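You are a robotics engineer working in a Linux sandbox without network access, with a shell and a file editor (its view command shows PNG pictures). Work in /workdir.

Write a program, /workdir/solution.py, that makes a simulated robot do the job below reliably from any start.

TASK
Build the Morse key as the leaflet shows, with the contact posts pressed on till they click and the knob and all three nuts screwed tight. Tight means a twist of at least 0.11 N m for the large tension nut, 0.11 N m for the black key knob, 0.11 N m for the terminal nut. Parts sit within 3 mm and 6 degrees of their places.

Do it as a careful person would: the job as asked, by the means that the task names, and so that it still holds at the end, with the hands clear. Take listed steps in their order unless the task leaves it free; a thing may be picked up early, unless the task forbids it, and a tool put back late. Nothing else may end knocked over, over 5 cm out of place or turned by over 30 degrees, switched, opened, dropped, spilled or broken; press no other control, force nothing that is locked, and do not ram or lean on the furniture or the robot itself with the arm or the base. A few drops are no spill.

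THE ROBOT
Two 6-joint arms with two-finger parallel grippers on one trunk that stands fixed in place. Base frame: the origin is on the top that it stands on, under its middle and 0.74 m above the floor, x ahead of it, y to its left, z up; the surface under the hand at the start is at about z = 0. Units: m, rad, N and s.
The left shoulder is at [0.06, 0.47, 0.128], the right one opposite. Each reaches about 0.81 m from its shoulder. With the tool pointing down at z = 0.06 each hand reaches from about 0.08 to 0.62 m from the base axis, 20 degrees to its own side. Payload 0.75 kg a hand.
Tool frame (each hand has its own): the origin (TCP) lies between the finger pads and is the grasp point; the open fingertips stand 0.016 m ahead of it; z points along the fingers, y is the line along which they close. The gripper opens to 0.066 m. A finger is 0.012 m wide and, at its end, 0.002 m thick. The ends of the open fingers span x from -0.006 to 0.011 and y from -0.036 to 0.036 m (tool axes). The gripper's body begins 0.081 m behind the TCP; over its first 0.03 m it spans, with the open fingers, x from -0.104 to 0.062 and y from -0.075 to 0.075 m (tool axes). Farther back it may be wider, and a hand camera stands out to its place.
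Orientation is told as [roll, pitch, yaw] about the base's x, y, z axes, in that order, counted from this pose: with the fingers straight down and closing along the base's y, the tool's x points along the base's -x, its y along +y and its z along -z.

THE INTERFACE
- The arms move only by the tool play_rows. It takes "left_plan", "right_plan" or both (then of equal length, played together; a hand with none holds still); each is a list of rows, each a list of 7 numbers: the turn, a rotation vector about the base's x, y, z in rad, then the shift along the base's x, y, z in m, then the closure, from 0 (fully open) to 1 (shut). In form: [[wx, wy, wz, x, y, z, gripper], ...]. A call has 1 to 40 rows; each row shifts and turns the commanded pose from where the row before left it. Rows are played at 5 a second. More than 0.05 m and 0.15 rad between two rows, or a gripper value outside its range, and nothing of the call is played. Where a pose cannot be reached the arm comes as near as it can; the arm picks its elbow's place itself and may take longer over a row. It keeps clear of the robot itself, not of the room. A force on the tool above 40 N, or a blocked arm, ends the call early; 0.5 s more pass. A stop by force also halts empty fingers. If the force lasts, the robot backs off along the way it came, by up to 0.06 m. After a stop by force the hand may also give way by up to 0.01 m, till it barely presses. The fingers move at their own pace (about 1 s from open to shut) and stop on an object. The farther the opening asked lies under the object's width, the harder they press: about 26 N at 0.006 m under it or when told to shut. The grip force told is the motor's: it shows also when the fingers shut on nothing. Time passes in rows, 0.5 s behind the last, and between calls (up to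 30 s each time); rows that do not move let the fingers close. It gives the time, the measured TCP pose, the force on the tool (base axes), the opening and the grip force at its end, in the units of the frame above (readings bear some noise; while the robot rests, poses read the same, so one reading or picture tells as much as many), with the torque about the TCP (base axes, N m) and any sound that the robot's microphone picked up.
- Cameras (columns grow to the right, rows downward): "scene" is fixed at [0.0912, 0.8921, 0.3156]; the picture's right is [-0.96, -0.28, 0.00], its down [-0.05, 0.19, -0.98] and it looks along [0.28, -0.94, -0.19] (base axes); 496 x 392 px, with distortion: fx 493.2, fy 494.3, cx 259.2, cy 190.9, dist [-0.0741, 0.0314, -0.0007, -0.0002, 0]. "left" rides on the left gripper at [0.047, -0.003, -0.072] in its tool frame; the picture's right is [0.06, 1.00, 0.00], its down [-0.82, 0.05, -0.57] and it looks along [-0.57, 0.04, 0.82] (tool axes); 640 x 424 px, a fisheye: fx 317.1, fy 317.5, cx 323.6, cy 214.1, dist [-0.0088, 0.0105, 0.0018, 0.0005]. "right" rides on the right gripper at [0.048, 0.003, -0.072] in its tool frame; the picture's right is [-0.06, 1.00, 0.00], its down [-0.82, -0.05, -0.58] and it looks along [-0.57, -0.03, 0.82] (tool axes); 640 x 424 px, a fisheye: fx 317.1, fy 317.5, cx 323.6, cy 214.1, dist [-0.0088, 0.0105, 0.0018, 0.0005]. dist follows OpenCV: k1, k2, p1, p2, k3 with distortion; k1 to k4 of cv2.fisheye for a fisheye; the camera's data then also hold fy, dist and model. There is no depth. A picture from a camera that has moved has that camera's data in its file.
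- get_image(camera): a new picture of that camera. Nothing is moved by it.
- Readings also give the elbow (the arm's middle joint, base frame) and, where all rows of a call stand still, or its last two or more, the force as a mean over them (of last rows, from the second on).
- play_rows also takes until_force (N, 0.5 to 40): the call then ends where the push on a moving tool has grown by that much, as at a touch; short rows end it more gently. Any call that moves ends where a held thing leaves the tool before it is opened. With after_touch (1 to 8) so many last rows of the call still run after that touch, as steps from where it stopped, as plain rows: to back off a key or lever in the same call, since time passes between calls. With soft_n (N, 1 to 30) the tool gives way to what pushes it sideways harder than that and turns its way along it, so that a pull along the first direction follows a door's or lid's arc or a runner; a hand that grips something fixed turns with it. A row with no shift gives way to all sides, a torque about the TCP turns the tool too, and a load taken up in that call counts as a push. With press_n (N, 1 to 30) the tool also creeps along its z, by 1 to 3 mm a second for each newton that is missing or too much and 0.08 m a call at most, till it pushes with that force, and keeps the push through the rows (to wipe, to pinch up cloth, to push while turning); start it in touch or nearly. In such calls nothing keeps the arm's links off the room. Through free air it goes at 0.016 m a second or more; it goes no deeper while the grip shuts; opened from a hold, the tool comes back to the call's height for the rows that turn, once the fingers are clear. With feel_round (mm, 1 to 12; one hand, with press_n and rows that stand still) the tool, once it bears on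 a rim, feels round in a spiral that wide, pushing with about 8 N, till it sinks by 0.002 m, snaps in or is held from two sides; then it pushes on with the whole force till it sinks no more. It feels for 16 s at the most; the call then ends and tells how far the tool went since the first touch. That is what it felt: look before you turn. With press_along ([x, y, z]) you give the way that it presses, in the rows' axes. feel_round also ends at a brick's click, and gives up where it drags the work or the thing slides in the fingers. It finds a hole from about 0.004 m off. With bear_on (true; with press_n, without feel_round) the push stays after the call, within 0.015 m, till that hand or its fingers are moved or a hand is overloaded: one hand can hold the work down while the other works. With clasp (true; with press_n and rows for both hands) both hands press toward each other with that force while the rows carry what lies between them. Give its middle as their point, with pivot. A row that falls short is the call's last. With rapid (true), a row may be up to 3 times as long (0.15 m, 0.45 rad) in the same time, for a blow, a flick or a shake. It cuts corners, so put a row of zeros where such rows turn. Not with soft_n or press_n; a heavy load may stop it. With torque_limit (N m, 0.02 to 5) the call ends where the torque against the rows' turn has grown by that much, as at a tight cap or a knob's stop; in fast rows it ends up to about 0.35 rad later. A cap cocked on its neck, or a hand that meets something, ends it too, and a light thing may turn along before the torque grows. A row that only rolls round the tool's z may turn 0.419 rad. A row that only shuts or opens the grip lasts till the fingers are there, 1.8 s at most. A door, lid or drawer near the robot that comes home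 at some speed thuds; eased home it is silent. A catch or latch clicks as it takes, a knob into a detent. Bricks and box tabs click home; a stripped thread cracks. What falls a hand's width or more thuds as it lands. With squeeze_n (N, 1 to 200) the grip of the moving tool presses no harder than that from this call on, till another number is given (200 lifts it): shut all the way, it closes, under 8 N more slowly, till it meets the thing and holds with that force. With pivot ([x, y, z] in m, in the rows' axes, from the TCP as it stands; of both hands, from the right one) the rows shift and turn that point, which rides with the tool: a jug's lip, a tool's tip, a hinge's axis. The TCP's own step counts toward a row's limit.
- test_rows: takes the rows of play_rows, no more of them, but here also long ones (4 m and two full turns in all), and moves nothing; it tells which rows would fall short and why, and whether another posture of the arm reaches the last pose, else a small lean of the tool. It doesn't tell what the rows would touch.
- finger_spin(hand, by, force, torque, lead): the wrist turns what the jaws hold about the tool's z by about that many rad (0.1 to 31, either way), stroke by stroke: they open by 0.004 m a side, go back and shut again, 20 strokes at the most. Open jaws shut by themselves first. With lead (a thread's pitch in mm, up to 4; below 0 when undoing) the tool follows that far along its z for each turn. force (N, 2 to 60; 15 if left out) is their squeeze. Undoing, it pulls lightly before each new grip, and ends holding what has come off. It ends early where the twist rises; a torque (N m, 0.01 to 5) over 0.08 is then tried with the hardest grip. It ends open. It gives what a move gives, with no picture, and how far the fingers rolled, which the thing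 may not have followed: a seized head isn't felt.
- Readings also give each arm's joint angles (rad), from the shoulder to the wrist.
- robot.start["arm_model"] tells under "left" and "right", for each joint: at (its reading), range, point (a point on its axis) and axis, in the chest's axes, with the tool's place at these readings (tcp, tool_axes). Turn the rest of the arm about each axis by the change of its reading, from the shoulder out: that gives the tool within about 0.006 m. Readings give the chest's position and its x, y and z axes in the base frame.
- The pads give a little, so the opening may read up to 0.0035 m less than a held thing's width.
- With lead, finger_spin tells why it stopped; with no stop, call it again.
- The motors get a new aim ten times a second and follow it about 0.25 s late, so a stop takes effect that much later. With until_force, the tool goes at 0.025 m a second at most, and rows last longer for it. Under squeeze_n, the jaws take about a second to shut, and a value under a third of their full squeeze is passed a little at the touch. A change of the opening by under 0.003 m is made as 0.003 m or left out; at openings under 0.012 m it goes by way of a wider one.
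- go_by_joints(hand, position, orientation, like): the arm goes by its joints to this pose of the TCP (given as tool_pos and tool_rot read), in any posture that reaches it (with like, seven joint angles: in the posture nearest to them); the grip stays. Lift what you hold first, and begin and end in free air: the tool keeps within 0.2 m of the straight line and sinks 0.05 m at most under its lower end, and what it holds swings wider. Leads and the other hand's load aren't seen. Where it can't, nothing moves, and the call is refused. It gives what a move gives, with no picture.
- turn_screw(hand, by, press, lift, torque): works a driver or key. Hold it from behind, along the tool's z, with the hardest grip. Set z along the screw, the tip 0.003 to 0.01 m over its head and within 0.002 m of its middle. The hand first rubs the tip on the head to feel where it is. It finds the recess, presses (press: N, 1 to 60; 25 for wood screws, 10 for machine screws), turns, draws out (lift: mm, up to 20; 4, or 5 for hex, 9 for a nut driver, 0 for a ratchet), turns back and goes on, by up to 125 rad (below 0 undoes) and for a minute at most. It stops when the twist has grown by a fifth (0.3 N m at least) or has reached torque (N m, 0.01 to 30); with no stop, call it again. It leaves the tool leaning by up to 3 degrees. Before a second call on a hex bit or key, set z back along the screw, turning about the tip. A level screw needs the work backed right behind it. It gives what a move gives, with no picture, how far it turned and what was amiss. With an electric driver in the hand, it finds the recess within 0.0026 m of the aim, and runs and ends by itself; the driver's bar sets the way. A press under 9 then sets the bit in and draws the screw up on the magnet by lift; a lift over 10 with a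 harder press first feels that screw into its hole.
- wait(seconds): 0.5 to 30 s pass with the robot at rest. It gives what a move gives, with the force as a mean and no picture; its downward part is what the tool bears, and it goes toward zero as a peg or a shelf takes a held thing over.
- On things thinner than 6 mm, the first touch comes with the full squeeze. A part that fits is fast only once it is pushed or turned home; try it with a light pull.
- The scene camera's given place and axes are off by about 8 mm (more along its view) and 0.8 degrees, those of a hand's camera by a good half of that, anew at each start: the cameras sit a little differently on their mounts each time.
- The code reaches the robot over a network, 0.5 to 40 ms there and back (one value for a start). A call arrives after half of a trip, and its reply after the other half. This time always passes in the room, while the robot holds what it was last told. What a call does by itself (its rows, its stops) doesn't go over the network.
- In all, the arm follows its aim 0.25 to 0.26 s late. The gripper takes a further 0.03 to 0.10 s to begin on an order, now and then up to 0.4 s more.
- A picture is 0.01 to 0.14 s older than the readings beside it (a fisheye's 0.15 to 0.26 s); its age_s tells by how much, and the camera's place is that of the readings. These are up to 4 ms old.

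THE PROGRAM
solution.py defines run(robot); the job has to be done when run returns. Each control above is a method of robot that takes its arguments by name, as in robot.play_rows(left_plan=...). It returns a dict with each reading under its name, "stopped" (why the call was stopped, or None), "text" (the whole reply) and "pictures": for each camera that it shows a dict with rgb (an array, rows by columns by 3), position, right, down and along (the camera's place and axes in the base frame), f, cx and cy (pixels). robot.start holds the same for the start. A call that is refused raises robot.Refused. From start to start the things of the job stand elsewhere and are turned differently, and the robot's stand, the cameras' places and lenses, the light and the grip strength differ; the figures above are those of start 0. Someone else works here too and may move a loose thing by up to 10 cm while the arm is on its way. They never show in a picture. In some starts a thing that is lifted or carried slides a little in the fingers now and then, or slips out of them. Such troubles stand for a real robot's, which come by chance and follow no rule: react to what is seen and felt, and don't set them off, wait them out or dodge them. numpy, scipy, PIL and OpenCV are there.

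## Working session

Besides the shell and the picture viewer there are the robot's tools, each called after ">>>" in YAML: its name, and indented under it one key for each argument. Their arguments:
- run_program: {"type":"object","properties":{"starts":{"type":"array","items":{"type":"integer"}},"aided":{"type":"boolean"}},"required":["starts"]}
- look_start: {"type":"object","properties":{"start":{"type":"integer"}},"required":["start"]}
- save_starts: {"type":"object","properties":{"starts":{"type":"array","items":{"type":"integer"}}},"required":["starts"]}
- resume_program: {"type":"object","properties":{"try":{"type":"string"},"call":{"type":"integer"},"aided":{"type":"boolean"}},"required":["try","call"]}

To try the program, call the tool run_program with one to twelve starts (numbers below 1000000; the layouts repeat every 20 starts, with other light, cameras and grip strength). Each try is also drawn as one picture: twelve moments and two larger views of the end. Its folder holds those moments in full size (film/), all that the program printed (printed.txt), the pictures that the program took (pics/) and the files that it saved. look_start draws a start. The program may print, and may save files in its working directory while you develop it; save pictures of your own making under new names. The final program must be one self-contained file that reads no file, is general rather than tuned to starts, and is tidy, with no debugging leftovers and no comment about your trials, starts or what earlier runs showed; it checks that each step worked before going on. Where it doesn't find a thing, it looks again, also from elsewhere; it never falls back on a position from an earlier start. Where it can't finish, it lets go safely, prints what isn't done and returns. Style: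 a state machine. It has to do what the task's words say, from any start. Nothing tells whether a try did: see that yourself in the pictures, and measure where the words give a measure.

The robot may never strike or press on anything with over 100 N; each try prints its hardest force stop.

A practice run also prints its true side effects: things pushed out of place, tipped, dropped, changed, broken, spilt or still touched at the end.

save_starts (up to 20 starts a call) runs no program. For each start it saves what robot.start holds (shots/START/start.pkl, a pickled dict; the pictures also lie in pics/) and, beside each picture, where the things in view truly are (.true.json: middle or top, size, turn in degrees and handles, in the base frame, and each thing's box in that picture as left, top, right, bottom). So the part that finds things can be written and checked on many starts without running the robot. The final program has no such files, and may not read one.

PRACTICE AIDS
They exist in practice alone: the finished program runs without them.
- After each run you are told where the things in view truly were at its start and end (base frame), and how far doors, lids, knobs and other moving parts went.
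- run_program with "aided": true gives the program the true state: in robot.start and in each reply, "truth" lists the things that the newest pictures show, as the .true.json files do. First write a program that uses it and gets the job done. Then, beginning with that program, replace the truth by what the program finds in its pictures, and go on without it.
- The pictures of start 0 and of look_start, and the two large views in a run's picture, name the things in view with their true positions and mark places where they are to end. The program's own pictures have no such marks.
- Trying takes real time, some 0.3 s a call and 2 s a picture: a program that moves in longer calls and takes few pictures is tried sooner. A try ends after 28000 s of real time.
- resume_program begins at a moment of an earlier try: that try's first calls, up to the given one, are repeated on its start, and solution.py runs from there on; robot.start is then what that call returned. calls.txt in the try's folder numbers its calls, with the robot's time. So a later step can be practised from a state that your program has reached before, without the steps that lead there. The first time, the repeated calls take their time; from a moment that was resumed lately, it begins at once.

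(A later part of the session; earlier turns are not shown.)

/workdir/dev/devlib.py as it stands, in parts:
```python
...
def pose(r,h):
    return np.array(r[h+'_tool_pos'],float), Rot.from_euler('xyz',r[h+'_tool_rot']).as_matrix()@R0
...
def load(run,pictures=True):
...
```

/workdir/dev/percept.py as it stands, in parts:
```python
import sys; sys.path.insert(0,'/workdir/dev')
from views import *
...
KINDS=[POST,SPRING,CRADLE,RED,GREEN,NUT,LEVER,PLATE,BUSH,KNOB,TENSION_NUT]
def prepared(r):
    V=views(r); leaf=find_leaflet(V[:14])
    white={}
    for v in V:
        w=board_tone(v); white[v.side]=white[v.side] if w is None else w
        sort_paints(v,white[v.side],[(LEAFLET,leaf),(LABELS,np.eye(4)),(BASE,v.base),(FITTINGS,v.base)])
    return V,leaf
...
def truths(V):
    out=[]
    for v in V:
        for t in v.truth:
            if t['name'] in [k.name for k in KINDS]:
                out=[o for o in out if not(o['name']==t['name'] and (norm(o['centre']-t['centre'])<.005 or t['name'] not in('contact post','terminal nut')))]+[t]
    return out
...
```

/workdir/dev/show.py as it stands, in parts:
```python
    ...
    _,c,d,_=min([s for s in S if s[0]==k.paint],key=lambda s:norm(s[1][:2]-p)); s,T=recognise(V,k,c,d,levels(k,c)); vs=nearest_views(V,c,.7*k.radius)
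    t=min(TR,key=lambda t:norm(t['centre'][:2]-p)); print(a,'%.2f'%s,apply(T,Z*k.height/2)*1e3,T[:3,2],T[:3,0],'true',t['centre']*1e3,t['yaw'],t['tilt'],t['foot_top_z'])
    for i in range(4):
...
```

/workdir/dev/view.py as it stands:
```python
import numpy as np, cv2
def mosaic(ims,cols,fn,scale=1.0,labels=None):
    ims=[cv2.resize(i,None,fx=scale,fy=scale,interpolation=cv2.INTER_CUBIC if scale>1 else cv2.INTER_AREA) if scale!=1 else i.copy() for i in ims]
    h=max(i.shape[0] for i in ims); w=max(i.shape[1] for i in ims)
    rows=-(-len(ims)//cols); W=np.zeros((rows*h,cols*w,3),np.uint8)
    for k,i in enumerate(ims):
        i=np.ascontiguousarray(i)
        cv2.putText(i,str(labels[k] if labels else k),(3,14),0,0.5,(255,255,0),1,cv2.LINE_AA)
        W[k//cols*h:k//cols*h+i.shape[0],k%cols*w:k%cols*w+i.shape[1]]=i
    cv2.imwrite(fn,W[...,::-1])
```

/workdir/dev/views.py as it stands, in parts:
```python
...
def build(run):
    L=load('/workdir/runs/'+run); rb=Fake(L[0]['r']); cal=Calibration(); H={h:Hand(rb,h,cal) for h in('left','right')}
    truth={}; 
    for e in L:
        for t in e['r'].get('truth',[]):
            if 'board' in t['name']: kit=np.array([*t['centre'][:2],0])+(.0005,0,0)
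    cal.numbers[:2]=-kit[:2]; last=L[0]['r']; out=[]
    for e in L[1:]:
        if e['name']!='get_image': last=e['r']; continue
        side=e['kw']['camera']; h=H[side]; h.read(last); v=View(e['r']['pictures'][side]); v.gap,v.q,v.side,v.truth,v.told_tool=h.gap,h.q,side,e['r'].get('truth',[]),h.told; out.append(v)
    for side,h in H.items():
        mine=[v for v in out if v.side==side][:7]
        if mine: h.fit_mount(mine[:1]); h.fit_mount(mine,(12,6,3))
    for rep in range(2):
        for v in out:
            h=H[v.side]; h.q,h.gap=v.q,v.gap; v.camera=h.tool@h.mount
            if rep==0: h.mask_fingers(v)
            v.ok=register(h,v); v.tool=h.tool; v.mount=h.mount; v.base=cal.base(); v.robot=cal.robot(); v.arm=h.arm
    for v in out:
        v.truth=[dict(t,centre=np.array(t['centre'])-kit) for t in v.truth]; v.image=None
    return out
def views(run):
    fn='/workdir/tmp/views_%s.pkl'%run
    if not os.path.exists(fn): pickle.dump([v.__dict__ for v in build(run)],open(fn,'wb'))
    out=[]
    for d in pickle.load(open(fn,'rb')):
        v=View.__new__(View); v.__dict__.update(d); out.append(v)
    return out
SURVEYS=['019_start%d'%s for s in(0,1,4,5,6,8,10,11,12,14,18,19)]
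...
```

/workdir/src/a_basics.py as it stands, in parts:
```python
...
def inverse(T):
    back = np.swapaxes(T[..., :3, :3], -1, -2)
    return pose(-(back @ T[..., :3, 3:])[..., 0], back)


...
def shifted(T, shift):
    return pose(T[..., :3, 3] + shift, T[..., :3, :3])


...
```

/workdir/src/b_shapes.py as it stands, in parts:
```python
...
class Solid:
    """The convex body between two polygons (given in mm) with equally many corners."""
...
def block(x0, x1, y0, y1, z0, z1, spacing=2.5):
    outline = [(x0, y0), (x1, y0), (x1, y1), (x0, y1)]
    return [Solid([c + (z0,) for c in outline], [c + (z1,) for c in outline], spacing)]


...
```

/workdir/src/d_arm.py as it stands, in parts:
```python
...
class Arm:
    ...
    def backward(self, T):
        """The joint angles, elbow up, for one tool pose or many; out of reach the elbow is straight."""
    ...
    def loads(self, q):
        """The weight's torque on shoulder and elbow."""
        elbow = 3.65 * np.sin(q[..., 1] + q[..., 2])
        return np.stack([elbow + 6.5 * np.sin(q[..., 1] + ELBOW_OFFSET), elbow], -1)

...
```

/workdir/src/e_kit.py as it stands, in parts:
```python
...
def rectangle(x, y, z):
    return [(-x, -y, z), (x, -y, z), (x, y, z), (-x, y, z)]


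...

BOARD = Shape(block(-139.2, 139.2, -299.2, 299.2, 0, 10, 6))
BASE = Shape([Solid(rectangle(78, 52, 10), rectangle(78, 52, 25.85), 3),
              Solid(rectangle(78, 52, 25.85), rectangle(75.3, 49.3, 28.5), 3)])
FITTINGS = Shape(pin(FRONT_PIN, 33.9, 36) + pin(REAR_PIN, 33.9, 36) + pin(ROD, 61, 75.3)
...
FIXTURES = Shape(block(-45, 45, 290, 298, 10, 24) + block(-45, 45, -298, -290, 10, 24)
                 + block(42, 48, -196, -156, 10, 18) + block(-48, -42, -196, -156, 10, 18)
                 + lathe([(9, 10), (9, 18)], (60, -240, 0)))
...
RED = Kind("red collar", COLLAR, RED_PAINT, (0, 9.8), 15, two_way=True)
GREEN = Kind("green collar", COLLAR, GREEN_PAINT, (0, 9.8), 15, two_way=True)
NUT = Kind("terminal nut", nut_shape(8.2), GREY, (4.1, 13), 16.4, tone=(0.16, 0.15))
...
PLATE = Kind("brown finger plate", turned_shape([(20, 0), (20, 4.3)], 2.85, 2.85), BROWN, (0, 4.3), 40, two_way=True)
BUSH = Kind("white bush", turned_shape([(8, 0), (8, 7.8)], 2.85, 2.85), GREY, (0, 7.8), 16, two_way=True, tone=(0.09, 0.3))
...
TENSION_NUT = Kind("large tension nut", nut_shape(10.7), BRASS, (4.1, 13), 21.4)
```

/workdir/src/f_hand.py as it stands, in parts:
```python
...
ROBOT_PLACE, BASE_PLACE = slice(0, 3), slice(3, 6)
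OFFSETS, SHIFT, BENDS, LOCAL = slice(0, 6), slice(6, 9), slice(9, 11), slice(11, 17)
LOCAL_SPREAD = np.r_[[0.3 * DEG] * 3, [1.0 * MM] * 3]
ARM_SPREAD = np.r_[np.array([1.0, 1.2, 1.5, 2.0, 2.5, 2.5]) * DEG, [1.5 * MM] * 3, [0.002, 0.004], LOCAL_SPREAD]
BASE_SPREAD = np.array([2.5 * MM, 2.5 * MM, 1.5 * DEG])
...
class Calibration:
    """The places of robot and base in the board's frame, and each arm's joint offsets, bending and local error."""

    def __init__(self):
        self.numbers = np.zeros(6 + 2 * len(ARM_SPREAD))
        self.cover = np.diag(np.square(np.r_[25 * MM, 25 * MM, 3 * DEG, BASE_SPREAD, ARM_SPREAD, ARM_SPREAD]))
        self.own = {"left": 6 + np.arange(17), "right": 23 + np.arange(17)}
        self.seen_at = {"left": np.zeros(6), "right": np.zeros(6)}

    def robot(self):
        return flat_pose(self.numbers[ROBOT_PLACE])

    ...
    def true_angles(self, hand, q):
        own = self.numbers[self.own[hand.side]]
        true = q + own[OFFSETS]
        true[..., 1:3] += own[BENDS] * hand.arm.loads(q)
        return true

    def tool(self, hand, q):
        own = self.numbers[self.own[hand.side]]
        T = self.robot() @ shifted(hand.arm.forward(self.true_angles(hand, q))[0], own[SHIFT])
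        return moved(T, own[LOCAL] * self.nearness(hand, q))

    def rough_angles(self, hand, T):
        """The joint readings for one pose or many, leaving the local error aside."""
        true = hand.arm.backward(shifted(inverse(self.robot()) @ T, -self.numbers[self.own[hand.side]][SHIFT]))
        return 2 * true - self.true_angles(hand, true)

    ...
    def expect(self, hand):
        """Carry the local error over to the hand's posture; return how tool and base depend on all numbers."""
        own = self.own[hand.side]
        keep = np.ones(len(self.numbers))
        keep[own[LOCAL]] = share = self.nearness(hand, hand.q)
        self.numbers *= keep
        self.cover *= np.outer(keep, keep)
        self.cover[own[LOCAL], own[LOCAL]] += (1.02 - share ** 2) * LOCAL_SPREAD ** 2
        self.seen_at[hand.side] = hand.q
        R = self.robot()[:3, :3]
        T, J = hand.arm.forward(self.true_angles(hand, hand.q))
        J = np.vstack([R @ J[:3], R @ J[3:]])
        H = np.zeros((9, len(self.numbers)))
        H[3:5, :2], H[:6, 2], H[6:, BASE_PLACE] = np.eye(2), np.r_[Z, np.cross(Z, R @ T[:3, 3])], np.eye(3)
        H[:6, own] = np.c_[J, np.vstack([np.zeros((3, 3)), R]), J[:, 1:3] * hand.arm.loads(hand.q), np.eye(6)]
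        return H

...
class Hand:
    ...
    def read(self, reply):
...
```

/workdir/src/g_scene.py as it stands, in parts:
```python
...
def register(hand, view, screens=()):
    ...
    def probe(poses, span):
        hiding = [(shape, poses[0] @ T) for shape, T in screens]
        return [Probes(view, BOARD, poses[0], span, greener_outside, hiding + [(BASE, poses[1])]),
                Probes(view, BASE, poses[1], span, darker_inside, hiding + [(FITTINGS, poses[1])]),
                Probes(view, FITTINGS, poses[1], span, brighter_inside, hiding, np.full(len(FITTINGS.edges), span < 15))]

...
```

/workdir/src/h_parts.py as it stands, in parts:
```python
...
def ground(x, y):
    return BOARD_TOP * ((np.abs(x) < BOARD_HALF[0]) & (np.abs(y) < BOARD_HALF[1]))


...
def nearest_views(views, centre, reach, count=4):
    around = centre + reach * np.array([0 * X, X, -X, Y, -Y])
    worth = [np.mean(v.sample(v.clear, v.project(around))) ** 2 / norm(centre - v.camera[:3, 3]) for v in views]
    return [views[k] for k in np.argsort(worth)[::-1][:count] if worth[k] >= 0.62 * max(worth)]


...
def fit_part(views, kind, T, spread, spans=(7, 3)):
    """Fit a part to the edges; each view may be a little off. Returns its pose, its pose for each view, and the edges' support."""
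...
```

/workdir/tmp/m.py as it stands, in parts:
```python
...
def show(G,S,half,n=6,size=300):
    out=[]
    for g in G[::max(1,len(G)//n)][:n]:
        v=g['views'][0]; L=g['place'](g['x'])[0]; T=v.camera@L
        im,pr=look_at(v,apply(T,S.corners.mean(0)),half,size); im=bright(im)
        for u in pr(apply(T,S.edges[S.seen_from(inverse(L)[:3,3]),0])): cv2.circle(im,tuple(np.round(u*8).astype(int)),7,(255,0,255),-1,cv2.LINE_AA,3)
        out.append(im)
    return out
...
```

View /workdir/tmp/m1.png

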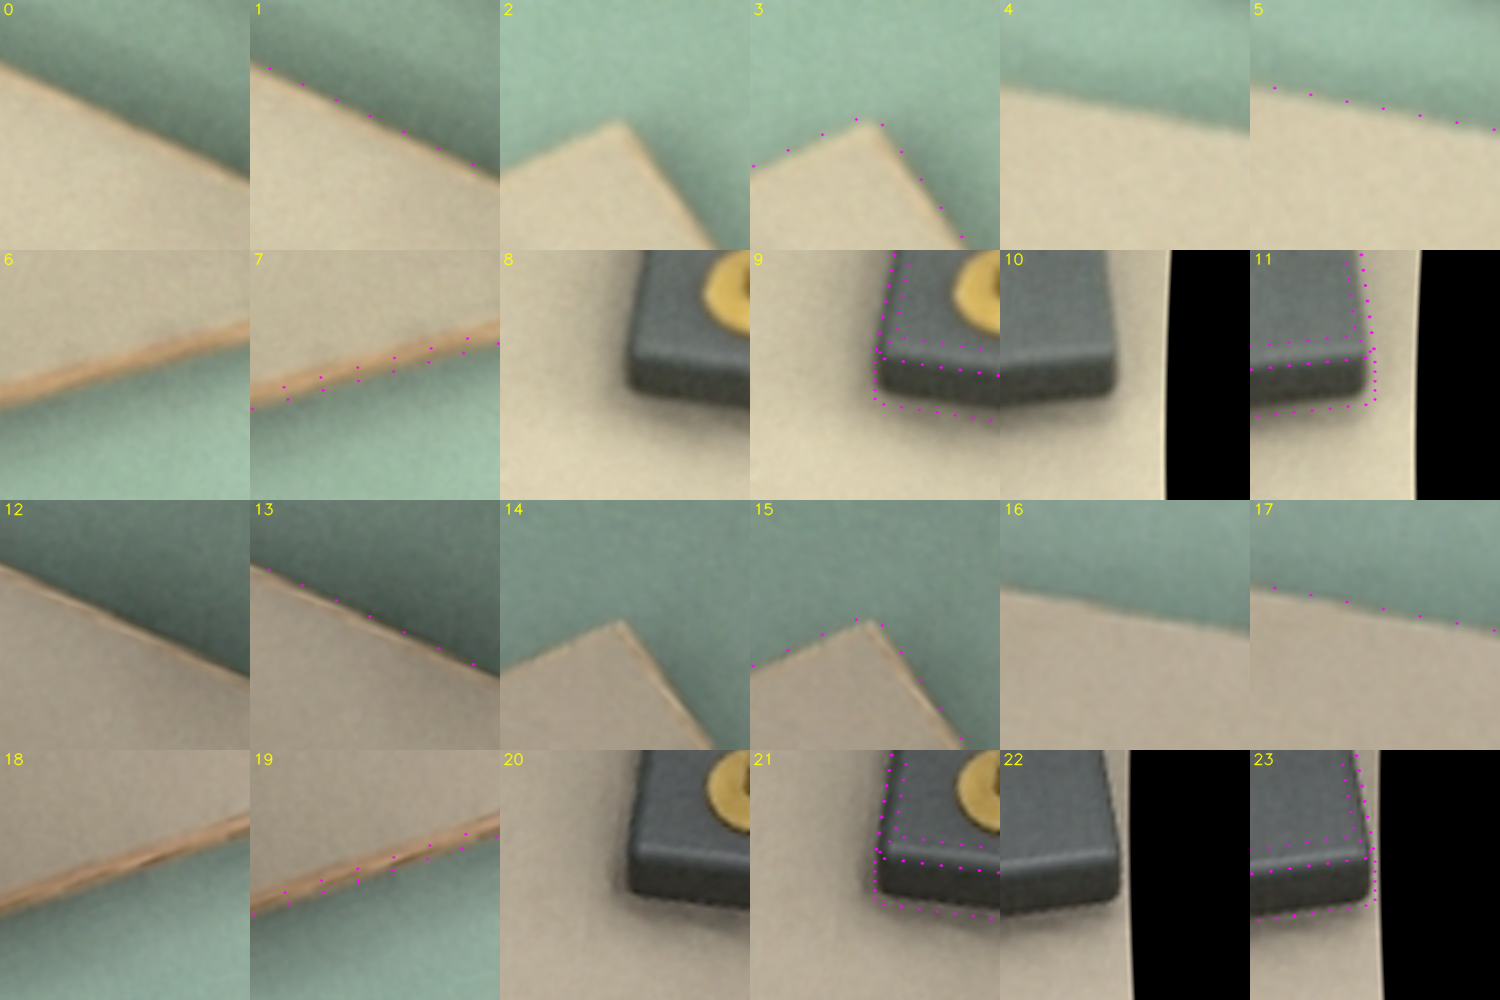

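```bash
cd /workdir; python - <<'E'
p='src/e_kit.py'; s=open(p).read()
s=s.replace("block(-139.2, 139.2, -299.2, 299.2, 0, 10, 6)","block(-140.1, 140.1, -300.3, 300.3, 1.2, 10, 6)")
s=s.replace('''Solid(rectangle(78, 52, 10), rectangle(78, 52, 25.85), 3),
              Solid(rectangle(78, 52, 25.85), rectangle(75.3, 49.3, 28.5), 3)''','''Solid(rectangle(76.95, 51, 10), rectangle(78.2, 52.2, 25.6), 3),
              Solid(rectangle(78.2, 52.2, 25.6), rectangle(75.5, 49.5, 28.3), 3)''')
open(p,'w').write(s)
p='src/f_hand.py'; s=open(p).read()
s=s.replace("OFFSETS, SHIFT, BENDS, LOCAL = slice(0, 6), slice(6, 9), slice(9, 11), slice(11, 17)","OFFSETS, SHIFT, BENDS, TIP, LOCAL = slice(0, 6), slice(6, 9), slice(9, 11), slice(11, 14), slice(14, 20)")
s=s.replace("np.r_[[0.3 * DEG] * 3, [1.0 * MM] * 3]","np.r_[[0.18 * DEG] * 3, [0.6 * MM] * 3]")
s=s.replace("[1.5 * MM] * 3, [0.002, 0.004], LOCAL_SPREAD]","[1.5 * MM] * 3, 0.001, 0.004, [MM] * 3, LOCAL_SPREAD]")
s=s.replace('''{"left": 6 + np.arange(17), "right": 23 + np.arange(17)}''','''{"left": 6 + np.arange(20), "right": 26 + np.arange(20)}''')
s=s.replace("own[SHIFT])\n        return moved","own[SHIFT]) @ pose(own[TIP])\n        return moved")
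s=s.replace('''        true = hand.arm.backward(shifted(inverse(self.robot()) @ T, -self.numbers[self.own[hand.side]][SHIFT]))
''','''        own = self.numbers[self.own[hand.side]]
        true = hand.arm.backward(shifted(inverse(self.robot()) @ T @ pose(-own[TIP]), -own[SHIFT]))
''')
s=s.replace('''        H[:6, own] = np.c_[J, np.vstack([np.zeros((3, 3)), R]), J[:, 1:3] * hand.arm.loads(hand.q), np.eye(6)]''','''        shifts = np.eye(6)[:, 3:] @ R
        H[:6, own] = np.c_[J, shifts, J[:, 1:3] * hand.arm.loads(hand.q), shifts @ T[:3, :3], np.eye(6)]''')
s=s.replace("joint offsets, bending and local error","joint offsets, bending, fingertip and local error")
open(p,'w').write(s)
p='src/g_scene.py'; s=open(p).read()
s=s.replace("hiding + [(BASE, poses[1])]),","hiding + [(BASE, poses[1]), (FIXTURES, poses[0])]),")
open(p,'w').write(s)
p='dev/views.py'; s=open(p).read()
s=s.replace("+(.0005,0,0)","").replace("; v.image=None","")
open(p,'w').write(s)
E
rm tmp/views_*.pkl; cat > /tmp/t.py <<'E'
import sys; sys.path.insert(0,'/workdir/dev')
from percept import *
U=np.r_[[1/DEG]*3,[1e3]*3]; S=[]; E=[]
for r in SURVEYS:
    V,leaf=prepared(r); S.append([v.step[:6]*U for v in V])
    for t in truths(V):
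        k=[k for k in KINDS if k.name==t['name']][0]
        if t['tilt']<2 and k in(RED,GREEN,BUSH,NUT,TENSION_NUT,PLATE):
            T=pose(np.r_[t['centre'][:2],t['foot_top_z'][0]])
            for v in nearest_views(V,t['centre'],.006):
                F,_,s=fit_part([v],k,T,FLAT); E.append(np.r_[t['centre'][:2],F[:2,3]-T[:2,3],s,KINDS.index(k)])
S=np.array(S); print(S.mean(0)); print(S.std(0).mean(0))
E=np.array(E); E=E[E[:,4]>.45]; print(len(E),E[:,2:4].mean(0)*1e3,E[:,2:4].std(0)*1e3)
print(np.linalg.lstsq(np.c_[E[:,:2],0*E[:,0]+1],E[:,2:4],rcond=None)[0]*1e3)
E
python /tmp/t.py
```

```text
[[-0.12 -0.13  0.04  0.34 -0.13 -0.39]
 [ 0.11 -0.16  0.    0.07  0.27 -0.6 ]
 [-0.02 -0.19 -0.19 -0.46 -0.53  0.3 ]
 [-0.14 -0.12 -0.02 -0.29  0.57  0.2 ]
 [ 0.04  0.24  0.12  0.4  -0.18 -0.53]
 [ 0.02  0.15  0.05 -0.4  -0.15  0.58]
 [ 0.05  0.21  0.04  0.16  0.68  0.33]
 [ 0.07  0.28 -0.01  0.43 -0.42 -0.11]
 [-0.07 -0.19  0.06 -0.42  0.33 -0.03]
 [ 0.08 -0.14 -0.   -0.04 -0.6   0.18]
 [-0.    0.16 -0.08  0.65  0.08 -0.41]
 [-0.04  0.15  0.01 -0.47 -0.01  0.48]
 [-0.02  0.16 -0.01  0.15 -0.89  0.79]
 [-0.02  0.28 -0.03  0.56  0.94  0.32]]
[0.07 0.07 0.06 0.19 0.26 0.29]
254 [ 0.12 -0.2 ] [0.35 1.19]
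[[ 2.4   0.68]
 [ 0.16  4.93]
 [ 0.2  -0.28]]
```

```bash
cd /workdir; sed -i 's/block(-140.1, 140.1, -300.3, 300.3, 1.2, 10, 6)/block(-139.7, 139.7, -299.5, 299.5, 1.0, 10, 6)/' src/e_kit.py; rm tmp/views_*.pkl; python /tmp/t.py | tail -9
```

```text
 [-0.    0.24 -0.09  0.66  0.13 -0.63]
 [-0.03  0.12  0.01 -0.55 -0.23  0.73]
 [-0.03  0.17 -0.01  0.2  -0.82  0.85]
 [-0.04  0.31 -0.03  0.64  1.34  0.37]]
[0.08 0.07 0.06 0.21 0.28 0.29]
254 [ 0.19 -0.31] [0.33 0.96]
[[ 0.34  1.1 ]
 [ 0.22  2.94]
 [ 0.2  -0.33]]
```

```bash
cd /workdir/dev; cat > /tmp/t.py <<'E'
import sys; sys.path.insert(0,'/workdir/dev')
from lib import *
from devlib import load
import glob
L=load('/workdir/runs/019_start1',False)
m=L[0]['r']['arm_model']
for s in m: print(s,m[s]['range'])
print(L[0]['r'].keys()); print(L[3]['r']['text'][:100])
for r in sorted(glob.glob('/workdir/runs/0*')):
    try: L=load(r,False)
    except Exception: continue
    g=[max(e['r'].get('left_grasp_force',0),e['r'].get('right_grasp_force',0)) for e in L]
    if max(g,default=0)>15: print(r[-12:],np.percentile([x for x in g if x>15],(10,50,90)))
    for e in L:
        for l in e['r']['text'].split('\n'):
            if any(k in l for k in('sound','heard','microphone','click','thud')): print(r[-12:],l[:200],[k for k in e['r'] if 'sound' in k or 'hear' in k])
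E
python /tmp/t.py | head -40
```

```text
left [[-3.05433, 3.05433], [-1.81514, 1.22173], [0.0, 0.0], [0.03491, 3.10669], [-3.05433, 3.05433], [-1.8326, 2.19911], [-3.05433, 3.05433]]
right [[-3.05433, 3.05433], [-1.81514, 1.22173], [0.0, 0.0], [0.03491, 3.10669], [-3.05433, 3.05433], [-1.8326, 2.19911], [-3.05433, 3.05433]]
dict_keys(['stopped', 'text', 'clock', 'left_tool_pos', 'left_tool_rot', 'left_ft_force', 'left_torque', 'left_finger_gap', 'left_grasp_force', 'left_joint angles', 'left_elbow', 'right_tool_pos', 'right_tool_rot', 'right_ft_force', 'right_torque', 'right_finger_gap', 'right_grasp_force', 'right_joint angles', 'right_elbow', 'chest position', 'chest axes', 'truth', 'arm_model', 'pictures'])
taken
s/004_start1 [19.7 19.7 19.7]
/004_start12 [24. 24. 24.]
/004_start16 [25.3 25.3 25.3]
s/004_start8 [25.9 25.9 25.9]
s/012_start1 [24.67 25.   25.5 ]
s/013_start1 [24.6  25.   25.37]
s/014_start1 [19.45 24.8  25.05]
s/015_start1 [19.3  19.6  24.83]
s/016_start1 [19.2 19.2 19.2]
s/017_start1 [24.4  24.85 25.23]
s/018_start1 [24.5  24.85 25.55]
```

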